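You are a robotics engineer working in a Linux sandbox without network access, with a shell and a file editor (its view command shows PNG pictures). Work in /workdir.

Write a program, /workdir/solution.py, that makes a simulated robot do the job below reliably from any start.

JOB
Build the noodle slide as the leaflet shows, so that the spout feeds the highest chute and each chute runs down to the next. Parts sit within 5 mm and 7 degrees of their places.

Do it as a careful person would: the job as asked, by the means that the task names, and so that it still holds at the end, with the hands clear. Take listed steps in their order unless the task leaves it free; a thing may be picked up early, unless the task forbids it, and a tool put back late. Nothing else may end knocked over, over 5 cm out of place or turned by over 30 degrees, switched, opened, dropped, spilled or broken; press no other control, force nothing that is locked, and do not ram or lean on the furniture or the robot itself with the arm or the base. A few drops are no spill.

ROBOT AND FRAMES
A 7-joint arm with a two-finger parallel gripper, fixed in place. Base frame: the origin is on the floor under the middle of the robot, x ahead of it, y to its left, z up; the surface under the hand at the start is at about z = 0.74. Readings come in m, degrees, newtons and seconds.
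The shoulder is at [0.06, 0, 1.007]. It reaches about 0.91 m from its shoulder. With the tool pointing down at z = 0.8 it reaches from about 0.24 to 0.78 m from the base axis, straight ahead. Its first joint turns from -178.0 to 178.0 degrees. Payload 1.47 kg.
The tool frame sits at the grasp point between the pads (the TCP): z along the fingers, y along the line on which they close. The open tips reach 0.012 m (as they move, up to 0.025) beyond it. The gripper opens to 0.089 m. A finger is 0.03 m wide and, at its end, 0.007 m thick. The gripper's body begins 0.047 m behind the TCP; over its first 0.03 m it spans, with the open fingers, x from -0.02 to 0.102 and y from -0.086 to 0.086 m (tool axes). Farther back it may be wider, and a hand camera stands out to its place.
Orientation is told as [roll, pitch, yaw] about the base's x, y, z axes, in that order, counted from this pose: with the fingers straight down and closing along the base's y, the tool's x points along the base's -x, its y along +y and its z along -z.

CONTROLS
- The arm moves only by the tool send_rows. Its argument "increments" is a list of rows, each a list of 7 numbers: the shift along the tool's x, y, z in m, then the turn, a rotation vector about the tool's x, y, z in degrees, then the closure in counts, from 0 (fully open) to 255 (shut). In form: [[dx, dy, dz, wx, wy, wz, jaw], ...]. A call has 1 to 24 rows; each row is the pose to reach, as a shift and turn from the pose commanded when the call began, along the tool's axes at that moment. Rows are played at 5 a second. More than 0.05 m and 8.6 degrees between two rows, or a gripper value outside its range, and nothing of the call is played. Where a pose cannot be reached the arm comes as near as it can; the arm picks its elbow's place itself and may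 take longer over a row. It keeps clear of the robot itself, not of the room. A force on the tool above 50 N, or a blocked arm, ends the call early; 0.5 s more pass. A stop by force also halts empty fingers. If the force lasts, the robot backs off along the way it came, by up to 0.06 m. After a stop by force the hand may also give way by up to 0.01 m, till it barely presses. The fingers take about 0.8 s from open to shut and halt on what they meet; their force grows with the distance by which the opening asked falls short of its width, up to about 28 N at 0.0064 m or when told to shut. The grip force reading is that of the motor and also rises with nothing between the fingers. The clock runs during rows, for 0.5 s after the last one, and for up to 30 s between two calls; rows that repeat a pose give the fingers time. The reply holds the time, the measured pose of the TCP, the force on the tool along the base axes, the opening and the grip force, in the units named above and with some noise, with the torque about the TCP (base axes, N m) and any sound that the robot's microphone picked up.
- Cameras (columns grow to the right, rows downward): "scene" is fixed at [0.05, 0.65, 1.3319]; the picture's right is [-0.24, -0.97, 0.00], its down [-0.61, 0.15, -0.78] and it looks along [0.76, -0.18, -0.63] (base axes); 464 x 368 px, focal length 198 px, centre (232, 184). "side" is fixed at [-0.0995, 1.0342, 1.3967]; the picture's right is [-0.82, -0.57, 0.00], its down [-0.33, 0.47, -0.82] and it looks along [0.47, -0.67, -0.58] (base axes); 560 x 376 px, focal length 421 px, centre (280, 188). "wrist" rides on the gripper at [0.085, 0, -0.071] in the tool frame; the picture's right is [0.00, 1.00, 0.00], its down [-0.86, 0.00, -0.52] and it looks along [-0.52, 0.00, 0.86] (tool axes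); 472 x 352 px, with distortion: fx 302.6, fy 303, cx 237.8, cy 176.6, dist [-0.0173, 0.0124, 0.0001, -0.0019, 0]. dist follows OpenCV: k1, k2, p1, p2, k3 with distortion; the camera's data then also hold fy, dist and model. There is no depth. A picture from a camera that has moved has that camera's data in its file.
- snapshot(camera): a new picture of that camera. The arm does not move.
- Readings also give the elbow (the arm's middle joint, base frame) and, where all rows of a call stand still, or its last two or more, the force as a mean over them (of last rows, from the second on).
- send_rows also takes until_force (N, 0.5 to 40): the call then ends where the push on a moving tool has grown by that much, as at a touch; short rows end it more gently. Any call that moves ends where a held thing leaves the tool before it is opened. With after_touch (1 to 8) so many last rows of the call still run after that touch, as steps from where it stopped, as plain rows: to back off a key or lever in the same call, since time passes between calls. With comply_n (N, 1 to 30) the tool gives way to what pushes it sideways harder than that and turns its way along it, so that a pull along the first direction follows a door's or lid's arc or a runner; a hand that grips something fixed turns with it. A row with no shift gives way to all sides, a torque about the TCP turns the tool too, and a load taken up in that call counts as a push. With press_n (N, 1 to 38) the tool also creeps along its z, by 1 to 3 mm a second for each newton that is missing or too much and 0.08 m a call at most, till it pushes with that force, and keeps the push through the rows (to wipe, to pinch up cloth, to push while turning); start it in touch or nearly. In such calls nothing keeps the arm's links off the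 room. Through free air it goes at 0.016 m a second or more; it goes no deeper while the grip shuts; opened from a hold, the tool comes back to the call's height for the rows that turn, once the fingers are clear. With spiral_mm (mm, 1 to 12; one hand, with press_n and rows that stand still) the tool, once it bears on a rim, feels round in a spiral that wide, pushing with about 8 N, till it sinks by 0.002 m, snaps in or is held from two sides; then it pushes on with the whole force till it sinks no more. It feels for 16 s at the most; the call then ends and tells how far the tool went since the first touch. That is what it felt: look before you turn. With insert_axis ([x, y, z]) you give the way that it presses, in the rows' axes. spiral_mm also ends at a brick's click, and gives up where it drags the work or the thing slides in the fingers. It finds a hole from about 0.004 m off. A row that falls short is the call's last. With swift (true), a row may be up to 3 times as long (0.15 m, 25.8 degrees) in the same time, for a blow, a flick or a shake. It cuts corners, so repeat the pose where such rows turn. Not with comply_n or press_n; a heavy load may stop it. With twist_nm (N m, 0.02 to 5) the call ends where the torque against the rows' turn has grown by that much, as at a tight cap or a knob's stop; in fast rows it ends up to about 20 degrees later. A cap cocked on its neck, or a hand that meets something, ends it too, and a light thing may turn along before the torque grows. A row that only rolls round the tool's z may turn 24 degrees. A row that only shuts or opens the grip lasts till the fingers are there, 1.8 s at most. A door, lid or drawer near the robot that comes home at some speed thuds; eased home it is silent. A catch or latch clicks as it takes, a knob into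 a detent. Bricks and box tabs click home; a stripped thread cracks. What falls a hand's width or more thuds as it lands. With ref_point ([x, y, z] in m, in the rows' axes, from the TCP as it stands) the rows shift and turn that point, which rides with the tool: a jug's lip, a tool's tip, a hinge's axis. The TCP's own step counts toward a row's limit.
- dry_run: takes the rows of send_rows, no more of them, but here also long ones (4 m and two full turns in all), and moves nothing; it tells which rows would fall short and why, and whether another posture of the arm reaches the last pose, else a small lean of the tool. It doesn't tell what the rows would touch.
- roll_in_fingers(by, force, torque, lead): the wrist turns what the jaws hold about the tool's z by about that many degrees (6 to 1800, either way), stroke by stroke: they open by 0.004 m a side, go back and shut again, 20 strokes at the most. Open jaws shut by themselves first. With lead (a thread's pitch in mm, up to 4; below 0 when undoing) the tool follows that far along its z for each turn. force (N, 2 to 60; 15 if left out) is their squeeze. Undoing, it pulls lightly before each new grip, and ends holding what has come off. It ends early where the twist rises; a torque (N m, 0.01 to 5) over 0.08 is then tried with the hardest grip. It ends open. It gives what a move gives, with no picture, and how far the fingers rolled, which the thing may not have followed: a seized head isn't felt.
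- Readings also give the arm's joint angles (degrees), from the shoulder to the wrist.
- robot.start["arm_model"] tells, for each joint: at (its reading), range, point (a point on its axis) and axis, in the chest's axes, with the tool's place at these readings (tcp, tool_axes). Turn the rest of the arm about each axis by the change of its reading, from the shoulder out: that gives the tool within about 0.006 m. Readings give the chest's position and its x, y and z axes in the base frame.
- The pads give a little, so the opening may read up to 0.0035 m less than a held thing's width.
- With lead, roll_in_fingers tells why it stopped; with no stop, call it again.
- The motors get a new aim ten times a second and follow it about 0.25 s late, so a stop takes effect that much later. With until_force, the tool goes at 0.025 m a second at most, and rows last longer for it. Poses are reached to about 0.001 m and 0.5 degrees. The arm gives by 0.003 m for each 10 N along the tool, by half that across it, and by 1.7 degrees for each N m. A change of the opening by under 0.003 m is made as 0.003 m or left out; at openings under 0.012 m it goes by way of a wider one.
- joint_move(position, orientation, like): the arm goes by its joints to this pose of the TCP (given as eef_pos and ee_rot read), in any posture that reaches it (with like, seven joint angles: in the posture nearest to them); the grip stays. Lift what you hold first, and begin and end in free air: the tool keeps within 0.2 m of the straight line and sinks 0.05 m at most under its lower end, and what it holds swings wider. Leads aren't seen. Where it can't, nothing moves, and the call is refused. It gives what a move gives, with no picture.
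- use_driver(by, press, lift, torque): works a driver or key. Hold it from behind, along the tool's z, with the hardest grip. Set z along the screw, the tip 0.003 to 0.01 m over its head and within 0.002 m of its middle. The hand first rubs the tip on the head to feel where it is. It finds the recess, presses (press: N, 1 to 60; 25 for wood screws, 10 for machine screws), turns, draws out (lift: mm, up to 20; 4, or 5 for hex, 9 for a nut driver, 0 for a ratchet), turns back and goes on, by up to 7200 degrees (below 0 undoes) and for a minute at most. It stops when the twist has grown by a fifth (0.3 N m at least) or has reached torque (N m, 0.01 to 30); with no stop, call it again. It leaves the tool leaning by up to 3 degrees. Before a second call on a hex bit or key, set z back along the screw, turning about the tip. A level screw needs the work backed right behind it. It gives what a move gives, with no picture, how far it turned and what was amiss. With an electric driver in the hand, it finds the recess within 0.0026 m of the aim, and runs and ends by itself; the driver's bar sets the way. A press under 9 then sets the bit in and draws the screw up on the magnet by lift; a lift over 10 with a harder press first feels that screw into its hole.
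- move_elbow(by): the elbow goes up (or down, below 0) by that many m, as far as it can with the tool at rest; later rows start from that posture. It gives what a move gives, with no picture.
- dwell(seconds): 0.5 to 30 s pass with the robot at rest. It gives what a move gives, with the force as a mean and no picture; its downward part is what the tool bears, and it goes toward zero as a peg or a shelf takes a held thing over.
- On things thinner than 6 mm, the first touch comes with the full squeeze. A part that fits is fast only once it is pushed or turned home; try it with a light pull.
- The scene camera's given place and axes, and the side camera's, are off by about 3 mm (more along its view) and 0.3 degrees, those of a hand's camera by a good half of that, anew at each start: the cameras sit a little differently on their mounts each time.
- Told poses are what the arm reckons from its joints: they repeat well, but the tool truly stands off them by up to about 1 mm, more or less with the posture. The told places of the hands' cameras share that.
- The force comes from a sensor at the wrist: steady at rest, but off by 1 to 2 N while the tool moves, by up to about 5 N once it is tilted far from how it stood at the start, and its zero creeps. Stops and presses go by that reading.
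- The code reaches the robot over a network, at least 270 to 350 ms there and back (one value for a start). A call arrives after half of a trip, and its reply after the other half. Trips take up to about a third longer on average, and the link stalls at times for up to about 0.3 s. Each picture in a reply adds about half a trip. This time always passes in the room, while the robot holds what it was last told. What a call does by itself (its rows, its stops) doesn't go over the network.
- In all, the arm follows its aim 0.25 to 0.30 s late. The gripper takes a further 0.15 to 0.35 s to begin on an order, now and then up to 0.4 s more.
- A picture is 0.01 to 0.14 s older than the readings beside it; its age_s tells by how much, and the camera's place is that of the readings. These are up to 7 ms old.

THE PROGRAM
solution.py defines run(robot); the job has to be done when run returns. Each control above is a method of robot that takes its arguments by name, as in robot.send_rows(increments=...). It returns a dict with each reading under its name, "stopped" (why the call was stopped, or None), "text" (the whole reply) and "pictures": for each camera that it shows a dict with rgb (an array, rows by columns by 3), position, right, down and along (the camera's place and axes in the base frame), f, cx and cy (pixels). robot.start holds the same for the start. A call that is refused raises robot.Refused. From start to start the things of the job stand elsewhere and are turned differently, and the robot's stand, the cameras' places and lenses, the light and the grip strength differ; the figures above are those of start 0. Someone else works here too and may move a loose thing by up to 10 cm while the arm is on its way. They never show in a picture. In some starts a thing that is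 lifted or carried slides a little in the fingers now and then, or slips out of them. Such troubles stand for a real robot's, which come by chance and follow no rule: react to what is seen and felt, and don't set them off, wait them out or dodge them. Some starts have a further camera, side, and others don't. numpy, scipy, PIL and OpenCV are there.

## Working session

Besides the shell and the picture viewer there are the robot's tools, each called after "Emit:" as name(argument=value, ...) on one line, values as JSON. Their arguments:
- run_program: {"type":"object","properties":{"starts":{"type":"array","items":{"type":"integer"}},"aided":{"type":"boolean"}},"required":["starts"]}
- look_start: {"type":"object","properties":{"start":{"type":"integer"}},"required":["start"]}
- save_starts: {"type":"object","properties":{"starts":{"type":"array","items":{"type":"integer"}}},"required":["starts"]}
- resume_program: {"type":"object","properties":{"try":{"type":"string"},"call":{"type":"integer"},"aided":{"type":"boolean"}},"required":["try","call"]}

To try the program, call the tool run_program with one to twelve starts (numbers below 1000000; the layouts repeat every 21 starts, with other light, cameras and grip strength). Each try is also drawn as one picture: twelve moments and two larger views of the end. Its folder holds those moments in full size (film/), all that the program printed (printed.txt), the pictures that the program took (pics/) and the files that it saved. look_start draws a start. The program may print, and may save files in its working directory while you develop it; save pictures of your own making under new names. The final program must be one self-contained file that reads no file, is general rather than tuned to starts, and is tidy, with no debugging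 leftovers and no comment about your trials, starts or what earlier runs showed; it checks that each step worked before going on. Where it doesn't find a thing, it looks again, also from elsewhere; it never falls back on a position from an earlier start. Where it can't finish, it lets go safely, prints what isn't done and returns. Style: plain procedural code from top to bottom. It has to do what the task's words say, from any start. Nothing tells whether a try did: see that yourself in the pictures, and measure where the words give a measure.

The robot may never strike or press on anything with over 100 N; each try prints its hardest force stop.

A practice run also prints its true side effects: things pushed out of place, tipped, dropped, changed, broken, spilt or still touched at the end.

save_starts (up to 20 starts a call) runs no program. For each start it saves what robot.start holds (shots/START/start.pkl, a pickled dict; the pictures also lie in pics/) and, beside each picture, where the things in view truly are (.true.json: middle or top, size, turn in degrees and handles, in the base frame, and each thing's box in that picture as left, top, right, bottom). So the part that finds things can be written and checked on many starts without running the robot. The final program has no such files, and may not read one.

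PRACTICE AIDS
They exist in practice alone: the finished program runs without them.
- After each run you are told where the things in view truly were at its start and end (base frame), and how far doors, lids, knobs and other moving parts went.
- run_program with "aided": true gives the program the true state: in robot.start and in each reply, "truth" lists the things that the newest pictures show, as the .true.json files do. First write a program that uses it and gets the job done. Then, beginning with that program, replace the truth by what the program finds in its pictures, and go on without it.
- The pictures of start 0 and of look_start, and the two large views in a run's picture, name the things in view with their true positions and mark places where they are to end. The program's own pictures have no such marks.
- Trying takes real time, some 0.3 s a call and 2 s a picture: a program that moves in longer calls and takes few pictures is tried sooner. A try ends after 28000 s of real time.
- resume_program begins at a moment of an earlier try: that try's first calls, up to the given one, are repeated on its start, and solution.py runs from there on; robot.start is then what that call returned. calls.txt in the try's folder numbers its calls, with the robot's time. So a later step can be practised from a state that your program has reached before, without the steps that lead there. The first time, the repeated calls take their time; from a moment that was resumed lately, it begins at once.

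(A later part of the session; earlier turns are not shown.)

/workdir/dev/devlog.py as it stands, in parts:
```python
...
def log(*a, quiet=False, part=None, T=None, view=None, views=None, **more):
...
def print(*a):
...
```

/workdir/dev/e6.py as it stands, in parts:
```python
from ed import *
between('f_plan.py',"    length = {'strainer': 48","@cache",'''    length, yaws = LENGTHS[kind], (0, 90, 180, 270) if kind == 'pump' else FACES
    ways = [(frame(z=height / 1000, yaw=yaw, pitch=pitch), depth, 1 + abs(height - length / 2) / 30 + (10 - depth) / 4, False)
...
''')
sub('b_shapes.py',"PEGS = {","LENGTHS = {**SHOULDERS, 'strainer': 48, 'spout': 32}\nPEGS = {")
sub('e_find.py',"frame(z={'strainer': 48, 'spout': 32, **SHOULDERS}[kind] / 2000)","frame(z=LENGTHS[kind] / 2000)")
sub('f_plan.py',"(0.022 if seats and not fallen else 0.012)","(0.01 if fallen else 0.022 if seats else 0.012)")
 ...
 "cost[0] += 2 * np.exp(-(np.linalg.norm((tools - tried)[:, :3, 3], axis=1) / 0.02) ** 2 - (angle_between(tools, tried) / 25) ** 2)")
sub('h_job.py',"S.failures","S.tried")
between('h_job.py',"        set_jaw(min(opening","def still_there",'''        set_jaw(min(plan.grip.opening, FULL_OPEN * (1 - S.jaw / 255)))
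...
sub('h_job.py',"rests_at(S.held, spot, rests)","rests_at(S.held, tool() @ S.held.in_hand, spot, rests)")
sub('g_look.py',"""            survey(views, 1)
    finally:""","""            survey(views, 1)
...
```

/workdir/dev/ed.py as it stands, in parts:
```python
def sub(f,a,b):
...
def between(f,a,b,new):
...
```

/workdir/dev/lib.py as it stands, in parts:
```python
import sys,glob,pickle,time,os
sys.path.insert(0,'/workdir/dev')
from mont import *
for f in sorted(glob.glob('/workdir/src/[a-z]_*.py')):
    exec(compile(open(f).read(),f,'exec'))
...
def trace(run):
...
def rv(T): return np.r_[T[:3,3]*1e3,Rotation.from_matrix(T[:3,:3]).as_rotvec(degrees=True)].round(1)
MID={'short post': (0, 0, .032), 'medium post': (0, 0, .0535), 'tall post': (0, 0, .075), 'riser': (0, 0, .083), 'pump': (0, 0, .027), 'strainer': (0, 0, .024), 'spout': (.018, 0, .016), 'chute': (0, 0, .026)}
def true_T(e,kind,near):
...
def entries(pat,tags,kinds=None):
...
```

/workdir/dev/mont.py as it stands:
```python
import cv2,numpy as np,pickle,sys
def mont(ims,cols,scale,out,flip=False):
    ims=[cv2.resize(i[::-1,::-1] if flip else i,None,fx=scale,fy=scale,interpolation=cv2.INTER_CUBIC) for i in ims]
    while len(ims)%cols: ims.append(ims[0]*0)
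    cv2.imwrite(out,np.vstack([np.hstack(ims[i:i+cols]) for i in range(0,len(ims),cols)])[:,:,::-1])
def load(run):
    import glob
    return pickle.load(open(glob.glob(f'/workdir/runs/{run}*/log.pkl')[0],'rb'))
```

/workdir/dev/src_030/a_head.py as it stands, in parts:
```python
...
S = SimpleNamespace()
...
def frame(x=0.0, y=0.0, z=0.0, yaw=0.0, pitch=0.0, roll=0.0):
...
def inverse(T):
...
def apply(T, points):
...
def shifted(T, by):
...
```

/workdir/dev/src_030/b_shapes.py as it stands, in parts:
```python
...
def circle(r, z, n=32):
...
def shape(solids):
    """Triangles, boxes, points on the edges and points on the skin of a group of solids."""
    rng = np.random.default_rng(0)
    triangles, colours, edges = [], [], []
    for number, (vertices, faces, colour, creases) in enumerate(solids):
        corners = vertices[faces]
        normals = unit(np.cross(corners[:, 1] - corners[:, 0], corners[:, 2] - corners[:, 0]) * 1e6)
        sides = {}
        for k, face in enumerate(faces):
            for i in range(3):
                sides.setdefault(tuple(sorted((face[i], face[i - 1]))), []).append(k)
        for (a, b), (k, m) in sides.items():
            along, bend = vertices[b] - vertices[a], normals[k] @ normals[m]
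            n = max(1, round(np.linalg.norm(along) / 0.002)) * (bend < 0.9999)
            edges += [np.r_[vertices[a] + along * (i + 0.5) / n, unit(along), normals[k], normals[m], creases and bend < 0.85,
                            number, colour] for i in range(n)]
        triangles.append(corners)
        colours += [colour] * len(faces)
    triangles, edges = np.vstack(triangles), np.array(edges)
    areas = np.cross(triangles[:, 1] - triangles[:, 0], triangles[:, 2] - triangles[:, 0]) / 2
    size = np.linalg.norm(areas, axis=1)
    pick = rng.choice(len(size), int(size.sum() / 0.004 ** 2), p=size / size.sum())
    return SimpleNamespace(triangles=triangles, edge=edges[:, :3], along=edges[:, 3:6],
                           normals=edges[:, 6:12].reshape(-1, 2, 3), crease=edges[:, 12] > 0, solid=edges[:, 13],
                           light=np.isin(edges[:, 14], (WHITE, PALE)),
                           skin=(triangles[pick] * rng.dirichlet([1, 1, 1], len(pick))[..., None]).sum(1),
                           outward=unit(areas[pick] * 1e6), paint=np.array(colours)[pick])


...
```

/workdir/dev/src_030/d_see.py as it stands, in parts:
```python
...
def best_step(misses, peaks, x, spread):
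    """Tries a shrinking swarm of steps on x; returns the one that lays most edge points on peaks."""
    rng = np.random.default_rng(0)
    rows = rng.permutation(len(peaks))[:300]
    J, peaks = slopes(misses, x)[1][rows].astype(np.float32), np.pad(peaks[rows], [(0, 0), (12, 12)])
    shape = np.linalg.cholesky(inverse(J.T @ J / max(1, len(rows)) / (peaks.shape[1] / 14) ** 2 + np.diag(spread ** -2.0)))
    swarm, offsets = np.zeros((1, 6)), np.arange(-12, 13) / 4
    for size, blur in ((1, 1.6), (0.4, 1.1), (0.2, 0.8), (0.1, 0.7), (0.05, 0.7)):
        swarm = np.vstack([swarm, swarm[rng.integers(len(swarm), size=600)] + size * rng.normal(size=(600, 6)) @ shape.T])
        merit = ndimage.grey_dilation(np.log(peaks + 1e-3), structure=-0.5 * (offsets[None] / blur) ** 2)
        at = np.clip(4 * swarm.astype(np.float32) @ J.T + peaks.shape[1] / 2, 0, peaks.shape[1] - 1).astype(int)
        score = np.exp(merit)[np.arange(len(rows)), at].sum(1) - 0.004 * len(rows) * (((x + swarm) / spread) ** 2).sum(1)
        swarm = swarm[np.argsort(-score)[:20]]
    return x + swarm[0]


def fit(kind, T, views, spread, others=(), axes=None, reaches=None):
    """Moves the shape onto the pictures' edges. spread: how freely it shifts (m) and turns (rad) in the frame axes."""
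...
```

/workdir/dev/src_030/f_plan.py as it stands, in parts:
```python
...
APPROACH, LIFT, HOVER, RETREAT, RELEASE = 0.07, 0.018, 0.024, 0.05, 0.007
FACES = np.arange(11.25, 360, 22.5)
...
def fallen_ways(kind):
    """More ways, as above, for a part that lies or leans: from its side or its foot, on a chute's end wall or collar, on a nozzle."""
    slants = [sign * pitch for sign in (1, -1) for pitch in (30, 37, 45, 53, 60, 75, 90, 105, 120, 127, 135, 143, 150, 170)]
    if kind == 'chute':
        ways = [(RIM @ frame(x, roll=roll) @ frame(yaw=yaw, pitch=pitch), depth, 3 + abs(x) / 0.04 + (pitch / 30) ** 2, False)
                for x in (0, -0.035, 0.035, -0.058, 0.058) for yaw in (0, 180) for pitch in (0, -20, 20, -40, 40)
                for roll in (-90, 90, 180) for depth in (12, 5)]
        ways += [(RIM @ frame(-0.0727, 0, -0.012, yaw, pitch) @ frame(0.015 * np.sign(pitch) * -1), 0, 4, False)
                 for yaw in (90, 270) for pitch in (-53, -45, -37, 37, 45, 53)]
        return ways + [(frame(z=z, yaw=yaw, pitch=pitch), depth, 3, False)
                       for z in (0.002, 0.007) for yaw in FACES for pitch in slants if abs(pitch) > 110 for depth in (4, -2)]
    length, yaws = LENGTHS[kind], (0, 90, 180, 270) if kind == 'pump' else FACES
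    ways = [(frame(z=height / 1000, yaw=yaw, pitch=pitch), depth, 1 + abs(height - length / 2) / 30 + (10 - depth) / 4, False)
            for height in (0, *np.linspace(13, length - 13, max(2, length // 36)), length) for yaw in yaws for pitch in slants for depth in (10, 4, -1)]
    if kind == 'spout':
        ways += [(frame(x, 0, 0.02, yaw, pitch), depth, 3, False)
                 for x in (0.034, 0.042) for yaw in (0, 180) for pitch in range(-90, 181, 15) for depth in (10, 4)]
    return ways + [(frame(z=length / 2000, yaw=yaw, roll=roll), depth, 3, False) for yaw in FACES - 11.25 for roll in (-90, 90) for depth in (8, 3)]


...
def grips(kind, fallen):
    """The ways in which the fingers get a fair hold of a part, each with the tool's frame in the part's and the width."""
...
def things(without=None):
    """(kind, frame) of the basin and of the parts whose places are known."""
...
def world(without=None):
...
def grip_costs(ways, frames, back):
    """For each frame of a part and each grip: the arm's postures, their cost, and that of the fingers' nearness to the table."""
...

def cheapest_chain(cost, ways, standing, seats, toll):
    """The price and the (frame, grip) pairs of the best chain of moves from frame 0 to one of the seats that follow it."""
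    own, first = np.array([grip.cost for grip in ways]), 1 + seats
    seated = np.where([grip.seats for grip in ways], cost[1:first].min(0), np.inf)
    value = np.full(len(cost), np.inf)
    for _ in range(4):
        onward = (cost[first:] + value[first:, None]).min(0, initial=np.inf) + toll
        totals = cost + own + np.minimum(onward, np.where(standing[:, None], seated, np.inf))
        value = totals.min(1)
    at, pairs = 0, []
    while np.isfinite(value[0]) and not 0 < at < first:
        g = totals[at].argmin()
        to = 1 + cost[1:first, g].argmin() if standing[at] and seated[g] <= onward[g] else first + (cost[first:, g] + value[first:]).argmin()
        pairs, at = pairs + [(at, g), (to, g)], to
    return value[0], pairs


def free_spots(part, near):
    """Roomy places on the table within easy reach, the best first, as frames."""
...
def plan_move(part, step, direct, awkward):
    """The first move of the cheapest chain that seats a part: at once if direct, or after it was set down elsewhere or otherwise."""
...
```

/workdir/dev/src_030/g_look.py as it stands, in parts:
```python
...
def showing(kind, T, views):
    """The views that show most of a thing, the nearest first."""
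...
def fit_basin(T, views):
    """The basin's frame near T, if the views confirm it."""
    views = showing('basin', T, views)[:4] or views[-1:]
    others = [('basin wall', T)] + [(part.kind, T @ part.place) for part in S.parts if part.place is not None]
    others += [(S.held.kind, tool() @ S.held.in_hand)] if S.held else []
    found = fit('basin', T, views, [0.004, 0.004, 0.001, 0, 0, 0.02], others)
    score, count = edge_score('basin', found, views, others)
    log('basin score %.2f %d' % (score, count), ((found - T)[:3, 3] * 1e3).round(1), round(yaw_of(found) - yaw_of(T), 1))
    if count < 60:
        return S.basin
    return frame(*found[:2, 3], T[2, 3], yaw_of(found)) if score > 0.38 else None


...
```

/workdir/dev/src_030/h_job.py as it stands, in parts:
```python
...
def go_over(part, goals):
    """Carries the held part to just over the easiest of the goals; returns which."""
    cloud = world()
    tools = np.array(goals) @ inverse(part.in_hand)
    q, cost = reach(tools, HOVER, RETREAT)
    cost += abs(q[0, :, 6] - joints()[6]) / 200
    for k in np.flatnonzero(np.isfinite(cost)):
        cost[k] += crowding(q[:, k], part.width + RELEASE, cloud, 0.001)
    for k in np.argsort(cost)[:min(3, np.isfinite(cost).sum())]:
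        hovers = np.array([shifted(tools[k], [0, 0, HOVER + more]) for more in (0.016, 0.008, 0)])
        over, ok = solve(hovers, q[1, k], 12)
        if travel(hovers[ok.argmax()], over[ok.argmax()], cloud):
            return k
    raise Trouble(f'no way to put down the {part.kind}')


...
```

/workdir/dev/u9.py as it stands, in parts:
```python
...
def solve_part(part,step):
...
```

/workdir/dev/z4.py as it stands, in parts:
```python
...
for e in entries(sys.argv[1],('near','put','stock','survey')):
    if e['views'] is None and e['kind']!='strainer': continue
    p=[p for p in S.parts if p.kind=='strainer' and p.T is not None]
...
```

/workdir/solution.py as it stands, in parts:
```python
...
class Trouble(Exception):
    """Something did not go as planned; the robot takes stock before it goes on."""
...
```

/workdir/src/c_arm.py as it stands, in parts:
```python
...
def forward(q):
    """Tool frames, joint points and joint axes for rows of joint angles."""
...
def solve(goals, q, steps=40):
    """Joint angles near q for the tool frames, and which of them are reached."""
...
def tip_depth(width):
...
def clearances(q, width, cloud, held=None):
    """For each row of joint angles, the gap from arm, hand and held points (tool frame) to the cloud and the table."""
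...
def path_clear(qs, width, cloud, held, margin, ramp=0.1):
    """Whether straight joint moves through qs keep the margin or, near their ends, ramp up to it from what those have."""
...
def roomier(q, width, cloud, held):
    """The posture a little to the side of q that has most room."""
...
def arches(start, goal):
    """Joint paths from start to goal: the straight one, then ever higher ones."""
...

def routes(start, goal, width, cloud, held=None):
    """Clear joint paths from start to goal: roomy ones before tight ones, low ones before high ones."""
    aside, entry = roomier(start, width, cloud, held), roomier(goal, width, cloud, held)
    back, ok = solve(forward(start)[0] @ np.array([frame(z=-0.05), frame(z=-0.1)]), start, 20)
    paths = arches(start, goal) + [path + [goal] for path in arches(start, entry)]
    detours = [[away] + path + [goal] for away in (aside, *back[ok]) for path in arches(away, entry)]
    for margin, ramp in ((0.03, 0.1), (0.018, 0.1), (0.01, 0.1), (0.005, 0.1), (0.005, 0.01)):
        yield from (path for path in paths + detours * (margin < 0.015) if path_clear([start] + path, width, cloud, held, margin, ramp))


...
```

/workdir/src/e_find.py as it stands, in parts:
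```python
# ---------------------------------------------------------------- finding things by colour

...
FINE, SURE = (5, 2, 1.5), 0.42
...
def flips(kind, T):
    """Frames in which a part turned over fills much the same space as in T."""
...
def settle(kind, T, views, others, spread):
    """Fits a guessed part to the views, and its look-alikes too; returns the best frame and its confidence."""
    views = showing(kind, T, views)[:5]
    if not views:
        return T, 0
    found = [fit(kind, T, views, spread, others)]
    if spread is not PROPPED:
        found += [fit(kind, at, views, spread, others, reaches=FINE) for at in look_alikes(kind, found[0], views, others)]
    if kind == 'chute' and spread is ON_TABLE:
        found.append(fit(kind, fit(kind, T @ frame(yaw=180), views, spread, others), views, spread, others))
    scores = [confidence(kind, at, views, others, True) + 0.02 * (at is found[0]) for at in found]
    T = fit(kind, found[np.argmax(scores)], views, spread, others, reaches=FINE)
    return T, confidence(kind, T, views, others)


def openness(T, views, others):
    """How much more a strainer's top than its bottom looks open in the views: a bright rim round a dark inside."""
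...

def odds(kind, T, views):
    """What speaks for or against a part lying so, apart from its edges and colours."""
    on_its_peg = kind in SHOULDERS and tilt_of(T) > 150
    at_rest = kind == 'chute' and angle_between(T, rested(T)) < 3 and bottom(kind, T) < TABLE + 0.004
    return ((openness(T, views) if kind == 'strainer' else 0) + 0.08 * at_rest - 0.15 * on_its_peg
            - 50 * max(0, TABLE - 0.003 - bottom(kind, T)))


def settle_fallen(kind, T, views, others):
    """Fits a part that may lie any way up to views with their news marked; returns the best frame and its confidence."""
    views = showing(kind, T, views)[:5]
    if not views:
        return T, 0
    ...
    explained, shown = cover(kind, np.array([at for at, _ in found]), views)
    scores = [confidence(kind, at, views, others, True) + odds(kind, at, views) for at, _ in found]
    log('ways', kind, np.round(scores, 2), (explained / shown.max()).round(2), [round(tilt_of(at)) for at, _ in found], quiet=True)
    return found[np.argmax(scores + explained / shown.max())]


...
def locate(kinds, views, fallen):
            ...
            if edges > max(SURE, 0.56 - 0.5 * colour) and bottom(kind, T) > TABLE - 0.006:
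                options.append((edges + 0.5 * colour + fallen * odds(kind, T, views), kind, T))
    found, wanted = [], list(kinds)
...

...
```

```bash
cd /workdir/dev; python - <<'E'
import sys; sys.path.insert(0,'/workdir/dev')
from ed import *
sub('e_find.py',"""    T = fit(kind, found[np.argmax(scores)], views, spread, others, reaches=FINE)
""","""    T = found[np.argmax(scores)]
    if kind == 'strainer' and openness(T, views, others) < -0.06:
        T = flips(kind, T)[0]
    T = fit(kind, T, views, spread, others, reaches=FINE)
""")
sub('e_find.py',"def odds(kind, T, views):","def odds(kind, T, views, others):")
sub('e_find.py',"((openness(T, views) if","((openness(T, views, others) if")
sub('e_find.py',"+ odds(kind, at, views) for","+ odds(kind, at, views, others) for")
sub('e_find.py',"fallen * odds(kind, T, views)","fallen * odds(kind, T, views, things())")
between('c_arm.py','def routes','# ------','''def exits(q, width, cloud, held):
    """Two postures a hand's width beside or over q, on the straight ways with most room."""
    T, ways = forward(q)[0][0], np.vstack([circle(np.cos(slope), np.sin(slope), 16) for slope in (0.2, 0.55, 0.9, 1.3)])
    found, ok = solve(np.array([shifted(T, way * far) for way in ways for far in (0.015, 0.03, 0.045, 0.06, 0.08, 0.1)]), q, 20)
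    room = np.where(ok, list(clearances(found, width, cloud, held)), -1).reshape(len(ways), -1)
    return found.reshape(len(ways), -1, 7)[np.argsort(-room.min(1) - 0.1 * room[:, -1])[:2], -1]


def routes(start, goal, width, cloud, held=None):
    """Clear joint paths from start to goal: roomy ones before tight ones, low ones before high ones."""
    aside, entry = roomier(start, width, cloud, held), roomier(goal, width, cloud, held)
    paths = arches(start, goal) + [path + [goal] for path in arches(start, entry)]
    detours = [[aside] + path + [goal] for path in arches(aside, entry)]
    for margin, ramp in ((0.03, 0.1), (0.018, 0.1), (0.01, 0.1), (0.005, 0.1), (0.005, 0.01)):
        yield from (path for path in paths + detours * (margin < 0.015) if path_clear([start] + path, width, cloud, held, margin, ramp))
    escapes = ([out] + path for out in exits(start, width, cloud, held) for path in arches(out, goal))
    yield from (path for path in escapes if path_clear([start] + path, width, cloud, held, 0.005, 0.01))


''')
E
OMP_NUM_THREADS=1 PYTHONPATH=.:$PYTHONPATH python z1.py
cat > z5.py <<'E'
from lib import *
import re
for run in sorted(glob.glob('/workdir/runs/0[23]*')):
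    if not os.path.exists(run+'/trace.txt') or ' drag ' not in open(run+'/trace.txt').read(): continue
    L=trace(os.path.basename(run)+'/../'+os.path.basename(run))
    for i,e in enumerate(L):
        if e['txt'].split()[1]=='drag':
            b=next(x for x in L[i::-1] if x['txt'].split()[1]=='stock'); a=next((x for x in L[i:] if x['txt'].split()[1]=='stock'),None)
            G0,t0=true_T(b,e['kind'],e['T']); G1,t1=true_T(a,e['kind'],e['T'])
            if G0 is None or G1 is None: continue
            m=np.array(MID[e['kind']])
            print(os.path.basename(run),e['kind'],e['txt'].split(' err')[0],'moved',((apply(G1,m)-apply(G0,m))*1e3).round(),t0,t1,'basin',((a['basin']-b['basin'])[:2,3]*1e3).round())
E
OMP_NUM_THREADS=1 PYTHONPATH=.:$PYTHONPATH python z5.py
```

```text
1452 strainer 4 gap 0.0046 17.3s
1633 strainer 4 gap 0.0028 26.5s
1816 strainer 4 gap 0.0028 27.9s
1995 strainer 4 gap 0.0055 20.4s
2176 strainer None gap 0.0054 21.8s
028_start84 chute  708 drag [-20. -20.   0.] moved [-2. -6.  0.] 85 85 basin [ 0. -0.]Traceback (most recent call last):
  File "/workdir/dev/z5.py", line 8, in <module>
    b=next(x for x in L[i::-1] if x['txt'].split()[1]=='stock'); a=next((x for x in L[i:] if x['txt'].split()[1]=='stock'),None)
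StopIteration
```

```bash
cd /workdir/dev; sed -i "s/if x\['txt'\].split()\[1\]=='stock'); a=/if x['txt'].split()[1] in('stock','survey')); a=/" z5.py; OMP_NUM_THREADS=1 PYTHONPATH=.:$PYTHONPATH python z5.py; grep -n -i "press_n" ../runs/031_start106/calls.txt | tail -3 | cut -c1-300; grep -c . ../runs/031_start106/calls.txt; awk '$0 ~ /16[56][0-9]\./' ../runs/031_start106/calls.txt | cut -c1-200 | head
```

```text
028_start84 chute  708 drag [-20. -20.   0.] moved [-2. -6.  0.] 85 85 basin [ 0. -0.]
029_start80 chute  537 drag [ -0. -28.   0.] moved [ -3. -26.   0.] 0 0 basin [-0. -0.]
029_start80 chute  888 drag [-26.  11.   0.] moved [-11.  30.  -8.] 0 85 basin [ 0. -0.]
029_start80 chute  978 drag [-26.  11.   0.] moved [-23.  11.   0.] 85 85 basin [-0. -0.]
031_start106 spout 1664 drag [-26.  11.   0.] moved [2. 0. 0.] 95 95 basin [ 0. -0.]
031_start95 tall post  438 drag [-11. -26.   0.] moved [  6. -15.  -1.] 90 90 basin [-0.  0.]
031_start95 tall post  534 drag [-20. -20.   0.] moved [  1. -10.   0.] 90 90 basin [-0. -0.]
031_start95 tall post  635 drag [-20. -20.   0.] moved [  1. -13.   0.] 90 90 basin [ 0. -0.]
031_start95 tall post  736 drag [-20. -20.   0.] moved [  1. -14.   0.] 90 90 basin [0. 0.]
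031_start95 tall post  834 drag [-20.  20.   0.] moved [-17.  20.   1.] 90 90 basin [-0. -0.]
031_start97 short post  343 drag [-28.   0.   0.] moved [ -8. -11.   0.] 91 91 basin [0. 0.]
031_start97 strainer 1294 drag [-26. -11.   0.] moved [-25.  20.   0.] 90 90 basin [-0.  0.]
1941
766 1651.2 s send_rows
767 1655.4 s joint_move
768 1658.6 s send_rows
769 1660.9 s send_rows
770 1663.9 s send_rows
771 1666.4 s send_rows
772 1667.9 s send_rows
773 1669.5 s joint_move
```

```bash
cd /workdir/dev; python - <<'E'
import sys; sys.path.insert(0,'/workdir/dev')
from ed import *
sub('f_plan.py',"""    return ways + [(frame(z=length / 2000, yaw=yaw, roll=roll), depth, 3, False) for yaw in FACES - 11.25 for roll in (-90, 90) for depth in (8, 3)]""",
"""    return ways + [(frame(z=length / 2000, yaw=yaw, roll=roll), depth, 3 + max(0, -depth) / 2, False)
                   for yaw in FACES - 11.25 for roll in (-90, 90) for depth in (8, 3, -2, -6)]""")
E
cat > z6.py <<'E'
from u9 import *
for e in entries(sys.argv[1],('stock',)):
    if int(e['txt'].split()[0]) not in eval(sys.argv[2]): continue
    for p in S.parts: p.moves=0
    part=[p for p in S.parts if p.kind==sys.argv[3]][0]
    step=[s for s in S.steps if s.kind==part.kind][0]
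    print(e['id'],solve_part(part,step))
E
OMP_NUM_THREADS=1 PYTHONPATH=.:$PYTHONPATH python z6.py 031_start106/ '(1264,1737,1952)' spout
```

```text
031s106@1264 ['FAIL(2596 146 347 0 14s)']
031s106@1737 ['FAIL(2596 123 194 0 9s)']
031s106@1952 ['FAIL(2596 129 177 0 8s)']
```

```bash
cd /workdir/dev; cat > z7.py <<'E'
from u9 import *
for e in entries(sys.argv[1],('stock',)):
    if int(e['txt'].split()[0]) not in eval(sys.argv[2]): continue
    part=[p for p in S.parts if p.kind==sys.argv[3]][0]
    print(rv(inverse(S.basin)@part.T),part.T[:3,:3].round(2))
    ways=grips(part.kind,True); q,cost,near=grip_costs(ways,[part.T],APPROACH); cloud=world(part)
    out=[]
    for g in np.flatnonzero(np.isfinite(cost[0])):
        gaps=list(clearances(q[0,g],ways[g].opening,cloud))
        out.append((min(gaps),g))
    for gap,g in sorted(out)[::-1][:12]:
        w=ways[g]; print('%.1f'%(gap*1e3),'w %.1f'%(w.width*1e3),'y',w.at[:3,1].round(2),'z',w.at[:3,2].round(2),'tip',(apply(w.at,np.array([0,0,tip_depth(w.width)]))*1e3).round(),round(w.cost,1))
    print([ (w.at[:3,2].round(1).tolist(),round(w.cost,1)) for w in ways if abs(w.at[2,1])>.9 and abs(w.at[1,2])>.9][:20])
E
OMP_NUM_THREADS=1 PYTHONPATH=.:$PYTHONPATH python z7.py 031_start106/ '(1952,)' spout
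```

```text
[ 56.6  17.1  24.5 -85.6 -58.4  71.4] [[ 0.96 -0.24  0.13]
 [-0.15 -0.04  0.99]
 [-0.24 -0.97 -0.08]]
13.8 w 31.9 y [ 0.98 -0.2   0.  ] z [0.19 0.95 0.26] tip [-0. -1. 13.] 3.8
13.8 w 31.9 y [-0.98  0.2  -0.  ] z [0.19 0.95 0.26] tip [-0. -1. 13.] 3.8
12.3 w 31.9 y [ 0.98 -0.2   0.  ] z [ 0.19  0.95 -0.26] tip [-0. -1.  0.] 4.3
12.3 w 31.9 y [-0.98  0.2   0.  ] z [ 0.19  0.95 -0.26] tip [-0. -1.  0.] 4.3
10.8 w 31.9 y [ 0.98 -0.2  -0.  ] z [0.17 0.85 0.5 ] tip [-0. -1. 12.] 3.8
9.1 w 31.9 y [ 0.98 -0.2  -0.  ] z [0.16 0.78 0.6 ] tip [-0. -1. 12.] 3.8
8.7 w 32.0 y [-0. -0. -1.] z [ 0.  1. -0.] tip [-0. -6. 16.] 6.0
8.7 w 32.0 y [0. 0. 1.] z [ 0.  1. -0.] tip [ 0. -6. 16.] 6.0
7.8 w 32.0 y [-0. -0. -1.] z [ 0.38  0.92 -0.  ] tip [-2. -6. 16.] 6.0
7.8 w 32.0 y [0. 0. 1.] z [ 0.38  0.92 -0.  ] tip [-2. -6. 16.] 6.0
7.3 w 31.9 y [ 0.98 -0.2  -0.  ] z [0.14 0.69 0.71] tip [-0. -1. 12.] 3.8
6.7 w 31.9 y [-0.98  0.2  -0.  ] z [0.19 0.95 0.26] tip [1. 4. 1.] 3.0
[([0.0, -1.0, -0.0], np.float64(3.0)), ([0.0, -1.0, -0.0], np.float64(3.0)), ([0.0, -1.0, -0.0], np.float64(4.0)), ([0.0, -1.0, -0.0], np.float64(6.0)), ([0.0, 1.0, -0.0], np.float64(3.0)), ([0.0, 1.0, -0.0], np.float64(3.0)), ([0.0, 1.0, -0.0], np.float64(4.0)), ([0.0, 1.0, -0.0], np.float64(6.0)), ([0.4, -0.9, -0.0], np.float64(3.0)), ([0.4, -0.9, -0.0], np.float64(3.0)), ([0.4, -0.9, -0.0], np.float64(4.0)), ([0.4, -0.9, -0.0], np.float64(6.0)), ([-0.4, 0.9, -0.0], np.float64(3.0)), ([-0.4, 0.9, -0.0], np.float64(3.0)), ([-0.4, 0.9, -0.0], np.float64(4.0)), ([-0.4, 0.9, -0.0], np.float64(6.0)), ([0.4, 0.9, -0.0], np.float64(3.0)), ([0.4, 0.9, -0.0], np.float64(3.0)), ([0.4, 0.9, -0.0], np.float64(4.0)), ([0.4, 0.9, -0.0], np.float64(6.0))]
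```

```bash
cd /workdir/dev; cat > z8.py <<'E'
from u9 import *
import lib,u9
_cc=cheapest_chain; hist=[]
def cc(cost,ways,standing,seats,toll):
    r=_cc(cost,ways,standing,seats,toll); hist.append((len(cost),round(r[0],1),[(f,round(ways[g].cost,1)) for f,g in r[1]],np.isfinite(cost[0]).sum(),np.isfinite(cost[1]).sum())); return r
plan_move.__globals__['cheapest_chain']=cc
for e in entries(sys.argv[1],('stock',)):
    if int(e['txt'].split()[0]) not in eval(sys.argv[2]): continue
    for p in S.parts: p.moves=0
    part=[p for p in S.parts if p.kind==sys.argv[3]][0]
    step=[s for s in S.steps if s.kind==part.kind][0]
    print([T[:2,3].round(2) for T in islice(free_spots(part,part.T[:3,3]),6)])
    print(e['id'],solve_part(part,step))
    for h in hist[::8]+hist[-3:]: print(str(h).replace('np.int64','').replace('np.float64',''))
E
OMP_NUM_THREADS=1 PYTHONPATH=.:$PYTHONPATH python z8.py 031_start106/ '(1952,)' spout
```

```text
[array([0.48, 0.06]), array([0.58, 0.08]), array([0.5 , 0.62]), array([0.32, 0.2 ]), array([0.64, 0.24]), array([0.64, 0.34])]
031s106@1952 ['FAIL(2596 129 177 0 10s)']
(2, (inf), [], (193), (354))
(48, (24.7), [(0, (3.0)), ((33), (3.0)), ((33), (3.8)), ((7), (3.8)), ((7), (1.0)), ((1), (1.0))], (187), (354))
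(48, (39.9), [(0, (3.0)), ((36), (3.0)), ((36), (3.0)), ((13), (3.0)), ((13), (3.8)), ((2), (3.8)), ((2), (0.2)), ((1), (0.2))], (185), (354))
(81, (33.6), [(0, (3.8)), ((24), (3.8)), ((24), (3.8)), ((54), (3.8)), ((54), (1.0)), ((1), (1.0))], (183), (354))
(129, (38.7), [(0, (3.8)), ((64), (3.8)), ((64), (3.8)), ((81), (3.8)), ((81), (1.5)), ((51), (1.5)), ((51), (0.2)), ((1), (0.2))], (182), (354))
(129, (38.7), [(0, (3.8)), ((64), (3.8)), ((64), (3.8)), ((81), (3.8)), ((81), (1.5)), ((51), (1.5)), ((51), (0.2)), ((1), (0.2))], (182), (354))
(129, (40.8), [(0, (3.8)), ((74), (3.8)), ((74), (3.0)), ((61), (3.0)), ((61), (3.8)), ((87), (3.8)), ((87), (1.5)), ((1), (1.5))], (182), (354))
(129, (inf), [], (181), (354))
```

```bash
cd /workdir/dev; cp src_030/f_plan.py ../src/f_plan.py; sed -i "s/    if e\['views'\] is None and e\['kind'\]!='strainer': continue/    if not e['views'] and (e['kind']!='strainer' or not e['view']): continue/" z4.py; OMP_NUM_THREADS=1 PYTHONPATH=.:$PYTHONPATH python z4.py 029,028,027 & OMP_NUM_THREADS=1 PYTHONPATH=.:$PYTHONPATH python z4.py 026,025,024,023,022 > /tmp/o2; wait; cat /tmp/o2 | cut -c1-3000
```

```text
168 [0.1237 0.1372 0.1588 0.1695 0.1968]
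173 [0.1248 0.1406 0.1568 0.1723 0.1967]
```

```bash
cd /workdir; dev/rec.sh 031_start95 | cut -c1-2500; echo; dev/rec.sh 031_start108 | cut -c1-1500; cat dev/verdict.py | head -40
```

```text
 109 survey|332 DROP tall post|361 note tall post 0.60 [0,0,0] y0 t90/90|395 note tall post 0.60 [0,0,0] y1 t91/90|438 drag [-11. -26. 0.] [-8,15,0] y-2 t91/90|473 note tall post 0.56 [0,0,0] y-1 t90/90|505 note tall post 0.60 [0,0,0] y-2 t91/90|534 drag [-20. -20. 0.] [-1,10,1] y-0 t91/90|571 note tall post 0.55 [0,0,0] y0 t90/90|606 note tall post 0.59 [0,1,0] y-0 t90/90|635 drag [-20. -20. 0.] [-1,14,1] y1 t90/90|671 note tall post 0.56 [1,0,0] y1 t90/90|706 note tall post 0.59 [0,0,0] y-1 t91/90|736 drag [-20. -20. 0.] [-1,14,1] y-2 t91/90|771 note tall post 0.58 [0,1,0] y-0 t90/90|805 note tall post 0.60 [0,1,0] y-0 t90/90|834 drag [-20. 20. 0.] [17,-19,1] y-1 t90/90|871 note tall post 0.61 [0,0,-1] y0 t90/90|904 note tall post 0.63 [0,0,0] y1 t90/90|904 == short post move 8.8 grip 0.6|971 == medium post move 8.1 grip 0.0|1029 == short post move 9.8 grip 0.0|1064 there 0.49 [-1,0,-1] y-1|1087 == pump move 16.5 grip 4.2|1146 no way to take the tall post|1195 note tall post 0.60 [0,0,0] y1 t90/90|1226 note tall post 0.64 [0,0,0] y1 t90/90|1226 == tall post move 41.0 grip 4.8|1242 note tall post 0.59 [1,-1,-1] y1 t91/90|1254 held 0.60 w 30.7/30.9 [0,0,0] y1 t91/90|1289 note tall post 0.67 [0,0,0] y0 t90/90|1289 put [0,0,1] y0 t90/90|STOP joint_move the held thing left the tool|1409 the part slipped out of the fingers|1436 note tall post 0.64 [0,1,0] y0 t90/90|1436 note medium post 0.66 [-1,0,-1] y-1 t90/90|1465 note medium post 0.64 [-1,-1,0] y-0 t90/90|1486 note tall post 0.65 [0,1,0] y2 t90/90|1486 == medium post move 47.5 grip 3.6|1511 note medium post 0.68 [-1,0,0] y0 t91/90|1523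 held 0.66 w 31.6/30.8 [0,0,0] y0 t91/90|1539 note medium post 0.64 [0,0,0] y0 t91/90|1539 put [0,0,0] y0 t91/90|1539 == medium post move 32.8 grip 10.7|1558 note medium post 0.65 [-1,1,-1] y0 t91/90|1570 held 0.60 w 30.7/31.6 [-1,1,-1] y1 t91/90|1637 == tall post move 18.0 grip 4.9|1651 note tall post 0.65 [-1,-1,0] y3 t91/90|1662 held 0.61 w 30.7/32.5 [-1,-1,-1] y3 t91/90|1715 hand 0.60 slid 5.3 [-1,0,0] y1|1813 DROP chute|1842 note chute 0.69 [1,0,-1] y1 t153/153|1886 note chute 0.70 [1,0,-1] y0 t153/153|1886 == medium post move 42.7 grip 3.0|1915 note chute 0.79 [1,0,-1] y0 t153/153|1927 held 0.76 w 31.2/31.4 [1,0,-1] y0 t153/153|1939 hand 0.70 slid 6.2 [-1,-1,0] y-0 t175/176|1954 note chute 0.78 [-1,0,0] y0 t173/173|1954 put [-1,0,0] y0 t173/173|1954 == medium post move 36.0 grip 3.0|1979 note chute 0.72 [-1,0,0] y0 t173/173|1991 held 0.73 w 31.2/31.6 [-1,-1,0] y0 t173/1

 112 survey|191 DROP pump|522 put [-3,0,0] y-0|522 == tall post move 10.8 grip 4.4|560 DROP chute|714 hand 0.59 slid 3.4 [-1,2,0] y0 t1/1|753 DROP spout|784 note spout 0.08 lost [558,-23,771] y114 t148/95|868 note spout 0.54 [362,-365,752] y153 t170/95|902 note spout 0.43 [362,-367,748] y155 t166/95|902 no way to take the spout|1099 no spout in sight|1266 no spout in sight|1439 no spout in sight|1607 no spout in sight|1673 note spout 0.55 [548,711,755] y59 t104/95|1673 note spout 0.40 lost [571,692,757] y-12 t144/95|1673 no spout in sight|1761 note spout 0.55 [570,-391,769] y-144 t135/95|1793 note spout 0.50 [564,-410,765] y63 t100/95|1793 no way to take the spout|1971 no spout in sight|2127 no spout in sight|2193 note spout 0.58 [550,716,748] y63 t104/95|2193 note spout 0.36 lost [528,699,760] y85 t71/95|2193 no spout in sight|2369 no spout in sight|2528 no spout in sight|2557 note spout 0.45 [478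,-208,751] y25 t90/95|2583 note spout 0.30 lost [467,-229,770] y-14 t98/95|2583 no spout in sight|2755 no spout in sight|2780 note spout 0.67 [419,73,799] y145 t66/95|2810 note spout 0.26 lost [384,111,809] y68 t131/95|2810 no spout in sight|2986 no spout in sight|2986 not done: spout|2986 end
import sys,glob,os
from lib import *
def verdict(L):
    tr={}
    truth=L[-1]['truth']
    return truth
for run in sorted(r for p in sys.argv[1].split(',') for r in glob.glob('/workdir/runs/'+p+'*')):
    t=open(run+'/trace.txt').read().splitlines()
    print(run[-6:].split('t')[-1], t[-1].split()[0], '|'.join(l.strip().replace('PRINT ','').replace('the ','')[:44] for l in t if 'PRINT' in l or 'STOP' in l or 'no route' in l or 'drag' in l or 'refused 0' in l)[:600])
```

```bash
cd /workdir; python - <<'E'
import sys; sys.path.insert(0,'/workdir/dev')
from ed import *
sub('h_job.py',"    tools = np.array(goals) @ inverse(part.in_hand)","    tools = np.reshape(goals, (-1, 4, 4)) @ inverse(part.in_hand)")
sub('g_look.py',"""    views = showing('basin', T, views)[:4] or views[-1:]
""","""    views = showing('basin', T, views)[:4] or views[-1:]
    if not views:
        raise Trouble('no way to a place from which to look')
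""")
sub('b_shapes.py',"Triangles, boxes, points on the edges","Triangles, points on the edges")
sub('d_see.py',"    shape = np.linalg.cholesky(","    scatter = np.linalg.cholesky(")
sub('d_see.py',"@ shape.T])","@ scatter.T])")
E
dev/build.sh final; python -m pyflakes solution.py 2>&1 | head; awk 'length>130' solution.py | wc -l; awk 'length>120' solution.py | wc -l; awk 'length>130 {print FILENAME":"FNR": "length}' src/*.py | paste -sd' '
python - <<'E'
import ast
t=ast.parse(open('/workdir/solution.py').read())
names={n.id for n in ast.walk(t) if isinstance(n,ast.Name) and isinstance(n.ctx,ast.Load)}
for n in t.body:
    if isinstance(n,(ast.FunctionDef,ast.ClassDef)) and n.name not in names: print('unused',n.name)
    if isinstance(n,ast.Assign):
        for x in ast.walk(n):
            if isinstance(x,ast.Name) and isinstance(x.ctx,ast.Store) and x.id not in names: print('unused const',x.id)
    if isinstance(n,ast.FunctionDef):
        st={x.id for x in ast.walk(n) if isinstance(x,ast.Name) and isinstance(x.ctx,ast.Store)}|{a.arg for a in n.args.args}
        ld={x.id for x in ast.walk(n) if isinstance(x,ast.Name) and isinstance(x.ctx,ast.Load)}
        if st-ld-{'_'}: print(n.name,st-ld-{'_'})
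        if not ast.get_docstring(n) and len(n.body)>3: print('nodoc',n.name)
E
```

```text
1723 lines
python3.13: No module named pyflakes
37
92
src/b_shapes.py:88: 138 src/b_shapes.py:89: 131 src/b_shapes.py:95: 133 src/b_shapes.py:98: 147 src/b_shapes.py:102: 154 src/b_shapes.py:106: 144 src/c_arm.py:156: 136 src/c_arm.py:186: 139 src/d_see.py:191: 137 src/e_find.py:23: 149 src/e_find.py:28: 142 src/e_find.py:57: 132 src/e_find.py:127: 151 src/e_find.py:131: 136 src/e_find.py:251: 139 src/e_find.py:254: 131 src/e_find.py:299: 136 src/e_find.py:353: 136 src/f_plan.py:12: 155 src/f_plan.py:18: 147 src/f_plan.py:30: 134 src/f_plan.py:42: 152 src/f_plan.py:46: 148 src/f_plan.py:63: 133 src/f_plan.py:64: 145 src/f_plan.py:127: 141 src/f_plan.py:138: 136 src/f_plan.py:163: 133 src/f_plan.py:170: 137 src/f_plan.py:178: 138 src/f_plan.py:198: 132 src/f_plan.py:200: 140 src/g_look.py:77: 133 src/g_look.py:94: 133 src/g_look.py:100: 133 src/h_job.py:71: 177 src/h_job.py:81: 131 src/h_job.py:124: 172 src/h_job.py:170: 134 src/h_job.py:283: 134 src/h_job.py:293: 141 src/h_job.py:308: 132
nodoc frame
nodoc rows_to
nodoc camera_frame
nodoc finger_depth
colour_shares {'layer'}
locate {'score'}
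take_stock {'attempt'}
approach {'look'}
seat {'attempt'}
set_down {'attempt'}
nodoc start_up
run {'turn'}
nodoc run
```

```bash
cd /workdir; cp -r src dev/src_031; cat > dev/wrap.py <<'E'
import glob,tokenize,io,ast
LIM=124
def wrap(src):
    for _ in range(200):
        lines=src.split('\n'); toks=list(tokenize.generate_tokens(io.StringIO(src).readline))
        stack=[]; opts={}
        for k,t in enumerate(toks):
            r,c=t.start
            if stack and len(lines[r-1])>LIM and not lines[r-1].strip().startswith('log(') and c<=LIM and c>stack[-1][1]+12 and t.type!=tokenize.NL and t.string not in ')]}':
                prev=toks[k-1]
                pri={'for':0,'if':0.6,'else':0.8,'and':0.5,'or':0.4,'+':1.2,'-':1.4,'*':2.5,'&':1.2,'@':2.6}.get(t.string) if prev.end[1]<c and prev.string!=',' else None
                if prev.string==',' and not any(x.string=='for' and x.start[0]==r for x in toks[max(0,k-6):k] if not any(y.string=='in' for y in toks[toks.index(x):k])): pri=1
                ind=stack[-1][1]+1
                if pri is not None and ind+len(lines[r-1])-c<=LIM:
                    opts.setdefault(r,[]).append((len(stack)*3+pri+abs(c-0.62*len(lines[r-1]))/200+ind/60,c,ind))
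            if t.type==tokenize.OP and t.string in '([{': stack.append(t.start)
            elif t.type==tokenize.OP and t.string in ')]}': stack.pop()
        if not opts: return src
        r=min(opts); _,c,ind=min(opts[r]); l=lines[r-1]
        lines[r-1:r]=[l[:c].rstrip(),' '*ind+l[c:]]; src='\n'.join(lines)
for f in sorted(glob.glob('/workdir/src/[a-z]_*.py')):
    s=open(f).read(); w=wrap(s); assert ast.dump(ast.parse(s))==ast.dump(ast.parse(w)); open(f,'w').write(w)
E
python dev/wrap.py; diff -r dev/src_031 src | grep '^>' | cut -c3- | head -150; echo ======; awk 'length>124 && $1 !~ /^log\(/ {print FILENAME":"FNR": "$0}' src/*.py
```

```text
    return np.c_[(sx * (half_x - r) + r * np.cos(a)).ravel(),
                 (sy * (half_y - r) + r * np.sin(a)).ravel(), np.full(a.size, z)]
            edges += [np.r_[vertices[a] + along * (i + 0.5) / n, unit(along), normals[k], normals[m], creases
                            and bend < 0.85,
    solids['pump'] = [peg(39.7, WHITE),
                      loft([oblong(22, 22, 5, 0), oblong(22, 22, 5, 37.7), oblong(20, 20, 3, 39.7)], BLUE)]
    solids['strainer'] = [lathe([(24.8, 0), *hoops, (24.8, 43.4), (26.3, 43.4),
                                 (26.3, 47.5), (25.8, 48), (22.9, 48), (23, 3.4)], WICKER)]
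    bend = [frame(39.5 + 6.3 * np.sin(np.radians(a)), 0, 18 + 6.3 * np.cos(np.radians(a)), pitch=90 + a)
            for a in range(0, 91, 18)]
    solids['spout'] = [lathe([(16, 0), (16, 28), (13, 32)], BLUE),
                       loft([apply(T, circle(4.5, 0, 16)) for T in pipe], WHITE)]
                       loft([np.vstack([trough(20, x), trough(19.2, x)[::-1]]) for x in (-74.6, 75.2)],
                            GREEN, slope, creases=False),
    solids['basin'] = [lathe([(26.8, BASIN_FLOOR), (31.1, BASIN_FLOOR), (31.1, 14.4), (26.8, 14.4)],
                             PALE, frame(*RING), True),
                       loft([oblong(w, w, r, z) for w, r, z in ((22.4, 2, BASIN_FLOOR),
                                                                (26.4, 6, BASIN_FLOOR), (26.4, 6, 18.7), (22.4, 2, 18.7))],
        solids['basin'] += [peg(PEG_FOOT, PALE, frame(*place)),
                            lathe([(19, BASIN_FLOOR), (19, PEG_FOOT)], PALE, frame(*place))]
    solids['basin wall'] = [loft([oblong(137 - d, 102 - d, 20 - d, z)
                                  for d, z in ((4, 7), (4, 0), (0, 0), (0, 30), (4, 30))], DARK, frame(y=-1.5), True),
            + np.maximum(0, -35 - q[:, 1]) / 5 + np.maximum(0, abs(q[:, 6]) - 130) / 20
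            + abs(q[:, 4]) / 60 + abs(q[:, 2]) / 40)
            gap = min(gap, cloud.query(load, distance_upper_bound=0.04)[0].min() - 0.002,
                      load[:, 2].min() - S.floor + 0.008)
    found, ok = solve(np.array([shifted(T, way * far) for way in ways for far in (0.015, 0.03, 0.045, 0.06, 0.08, 0.1)]),
                      q, 20)
        yield from (path for path in paths + detours * (margin < 0.015)
                    if path_clear([start] + path, width, cloud, held, margin, ramp))
    if S.held and ('left the tool' in (reading['stopped'] or '')
                   or reading['grip_width'] < max(0.0008, S.held.width - 0.008)):
    scatter = np.linalg.cholesky(inverse(J.T @ J / max(1, len(rows)) / (peaks.shape[1] / 14) ** 2
                                         + np.diag(spread ** -2.0)))
            x = best_step(misses, weights, x,
                          spread) if reach > 3 else robust_step(misses, weights, x, spread, 0.35 * reach)
        match = cv2.matchTemplate(flattened(view, bright, plane, (235, 217), 0.004, cv2.BORDER_REPLICATE),
                                  pattern, cv2.TM_CCOEFF_NORMED)
            return np.concatenate([((pixels(view, apply(inverse(view.told @ nudge(x[6:])) @ basin @ nudge(x[:6]), edge[k]))
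                                     - spots) * across).sum(1)
    if any(count > 200 and score < 0.3
           for score, count in (edge_score('basin', T, [view], [('basin wall', T)], blur=1.2) for view in views)):
         'strainer': [(89, 0), (180, 0)], 'spout': [(14, 95), (14, -95), (180, 0)],
         'chute': [(0, 85), (0, -85), (173, 0), (28, 0)]}
    areas = [np.maximum(0, model.outward[pick] @ way) * ~covered(model.skin[pick] - way, model.triangles - way)
             for way in ways]
    np.minimum.at(nearest, tuple(pixels(view, points[inside]).round().astype(int).T[::-1]),
                  (points[inside, 2] * 1000).astype(int) * 8 + paint[inside])
    marks = [np.where(labels == colour, 1.0 * ~old, np.isin(labels, near) - 1.0) * ~view.fingers
             for colour, near in enumerate(kindred)]
    found += [settle(kind, rested(at), views, others, ON_TABLE)
              for at, _ in found if kind == 'chute' and bottom(kind, at) < TABLE + 0.012]
        if len(tried) < 3 + 3 * count and not any(np.linalg.norm((at - T)[:3, 3]) < 0.01 and angle_between(at, T) < 30
                                                  for at in tried):
        votes += np.array([flattened(view, marks, S.area @ frame(z=z), size, cell, cv2.BORDER_CONSTANT) > 0.9
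                           for z in heights])
    tops = ((share <= 0.2 * apart) * heights[:, None, None]
            * (heights[:, None, None] <= np.maximum(0.085, 1.45 * depth + 0.01))).max(0)
        places = [(x / 1000, yaw, pitch, abs(x) / 40 + (pitch / 25) ** 2) for x in (0, -20, 20, -40, 40, -57, 57)
                  for yaw in (0, 180) for pitch in pitches]
                   for x, yaw, pitch, cost in places for side in (1, -1)
                   for roll, depth in ((18, 11.5), (29, 17.5), (39, 22)) if abs(pitch) <= 50]
        ways += [(frame(z=(SHOULDERS[kind] + 7) / 1000, yaw=yaw, pitch=pitch),
                  depth, (pitch / 25) ** 2 + (26 - depth) / 5, True)
        ways = [(RIM @ frame(x, roll=roll) @ frame(yaw=yaw, pitch=pitch), depth,
                 3 + abs(x) / 0.04 + (pitch / 30) ** 2, False)
                       for z in (0.002, 0.007) for yaw in FACES
                       for pitch in slants if abs(pitch) > 110 for depth in (4, -2)]
    ways = [(frame(z=height / 1000, yaw=yaw, pitch=pitch), depth,
             1 + abs(height - length / 2) / 30 + (10 - depth) / 4, False)
            for height in (0, *np.linspace(13, length - 13, max(2, length // 36)), length)
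            for yaw in yaws for pitch in slants for depth in (10, 4, -1)]
    return ways + [(frame(z=length / 2000, yaw=yaw, roll=roll), depth, 3, False)
                   for yaw in FACES - 11.25 for roll in (-90, 90) for depth in (8, 3)]
                end_on = np.exp(-(np.linalg.norm(unit((at @ S.mount
                                                       - middle)[:3, 3])[:2]) / 0.35) ** 2) * (kind in (*PEGS, 'riser'))
                found.append(SimpleNamespace(at=at, width=np.ptp(outer),
                                             opening=np.ptp(outer) + (0.01 if fallen else 0.022 if seats else 0.012),
    return basin + [(part.kind, part.T)
                    for part in S.parts if part is not without and part is not S.held and part.T is not None]
    cost = (25 * np.maximum(0, 0.11 - room)
            + 8 * np.maximum(0, abs(np.linalg.norm(spots[:, :2] - S.shoulder[:2], axis=1) - 0.5) - 0.08)
        cost[0] += 2 * np.exp(-(np.linalg.norm((tools - tried)[:, :3, 3], axis=1) / 0.02) ** 2
                              - (angle_between(tools, tried) / 25) ** 2)
            near[f, g] = crowding(q[f, g], ways[g].width + RELEASE
                                  if 0 < f <= seats else ways[g].opening, cloud, 0.003 - 0.002 * awkward)
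    plan = [('strainer', 'strainer', (*RING, BASIN_FLOOR), range(0, 360, 90)),
            ('pump', 'pump', (*PUMP_FRAME, BASIN_FLOOR), square)]
    plan += [('chute on the ' + post, 'chute', (*PEGS[post], PEG_FOOT + SHOULDERS[post]), [yaw])
             for post, yaw in zip(posts, (180, -90, 0))]
    return [step.places
            for step in S.steps if step.kind == kind and not any(np.allclose(step.places[0, :3, 3], at) for at in taken)]
        part.T = frame(*T[:2, 3], TABLE,
                       yaw_of(T)) if upright(T) else shifted(T, [0, 0, max(0, TABLE - bottom(part.kind, T))])
        return note(part, *settle(part.kind, part.T, views, things(part), spread
                                  or (ON_TABLE if upright(part.T) else LOOSE)), views)
    near = np.array([np.exp(-0.5 * (ndimage.distance_transform_edt(~(edges & (np.cos(heading - k
                                                                                     * np.pi / 6) > 0.8))) / 2.5) ** 2)
        slipped = [fit(part.kind, T, [view], IN_HAND, others, axes, (8, *FINE))
                   for T in slides(part.kind, start, axes, view)]
        tools = np.array([frame(*top, np.degrees(np.arctan2(stroke[1], stroke[0])) + yaw, pitch, roll)
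                          @ DOWN @ frame(z=-tip_depth(0))
                if not line(shifted(goal, [0, 0, 0.012]), 0.01,
                            until_force=5) and line(shifted(goal, [0, 0, -0.008]), 0.003, until_force=3):
    movers = [part] + sorted((other for other in near if other.place is None),
                             key=lambda other: footprint.query(other.T[:2, 3])[0])
======
src/b_shapes.py:117:         model.detail = abs(model.along[:, 0]) < 0.5 if name == 'chute' else (model.solid == (name == 'spout')) & (name in (*SHOULDERS, 'spout'))
src/c_arm.py:190:     there = aim is not None and not reading['stopped'] and np.linalg.norm((tool() - aim)[:3, 3]) < 0.003 and angle_between(tool(), aim) < 2
src/e_find.py:14:     """Finds the camera's true seat on the hand and its colour cast from views of the empty basin; returns the basin's frame."""
src/e_find.py:127:     """Notes in a view where it shows each colour anew (1) or shows another (-1), and how deep the known things leave it open."""
src/e_find.py:229:                 rim, inside = np.median(view.image[tuple(pixels(view, rings[:, shown]).round().astype(int).T[::-1])][..., 1], 0)
src/e_find.py:238:     T = rim @ nudge(np.r_[0, 0, 0, Rotation.align_vectors([0, 0, 1], ups[ups[:, 2].argmax()])[0].as_rotvec()]) @ inverse(rim) @ T
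src/f_plan.py:33:     """More ways, as above, for a part that lies or leans: from its side or its foot, on a chute's end wall or collar, on a nozzle."""
src/f_plan.py:117:     """For each frame of a part and each grip: the arm's postures, their cost, and that of the fingers' nearness to the table."""
src/f_plan.py:138:         to = 1 + cost[1:first, g].argmin() if standing[at] and seated[g] <= onward[g] else first + (cost[first:, g] + value[first:]).argmin()
src/f_plan.py:160:     """Frames in which a part, now at T, can rest at this spot clear of other things; a lying round part keeps its top side."""
src/f_plan.py:175:     """The first move of the cheapest chain that seats a part: at once if direct, or after it was set down elsewhere or otherwise."""
```

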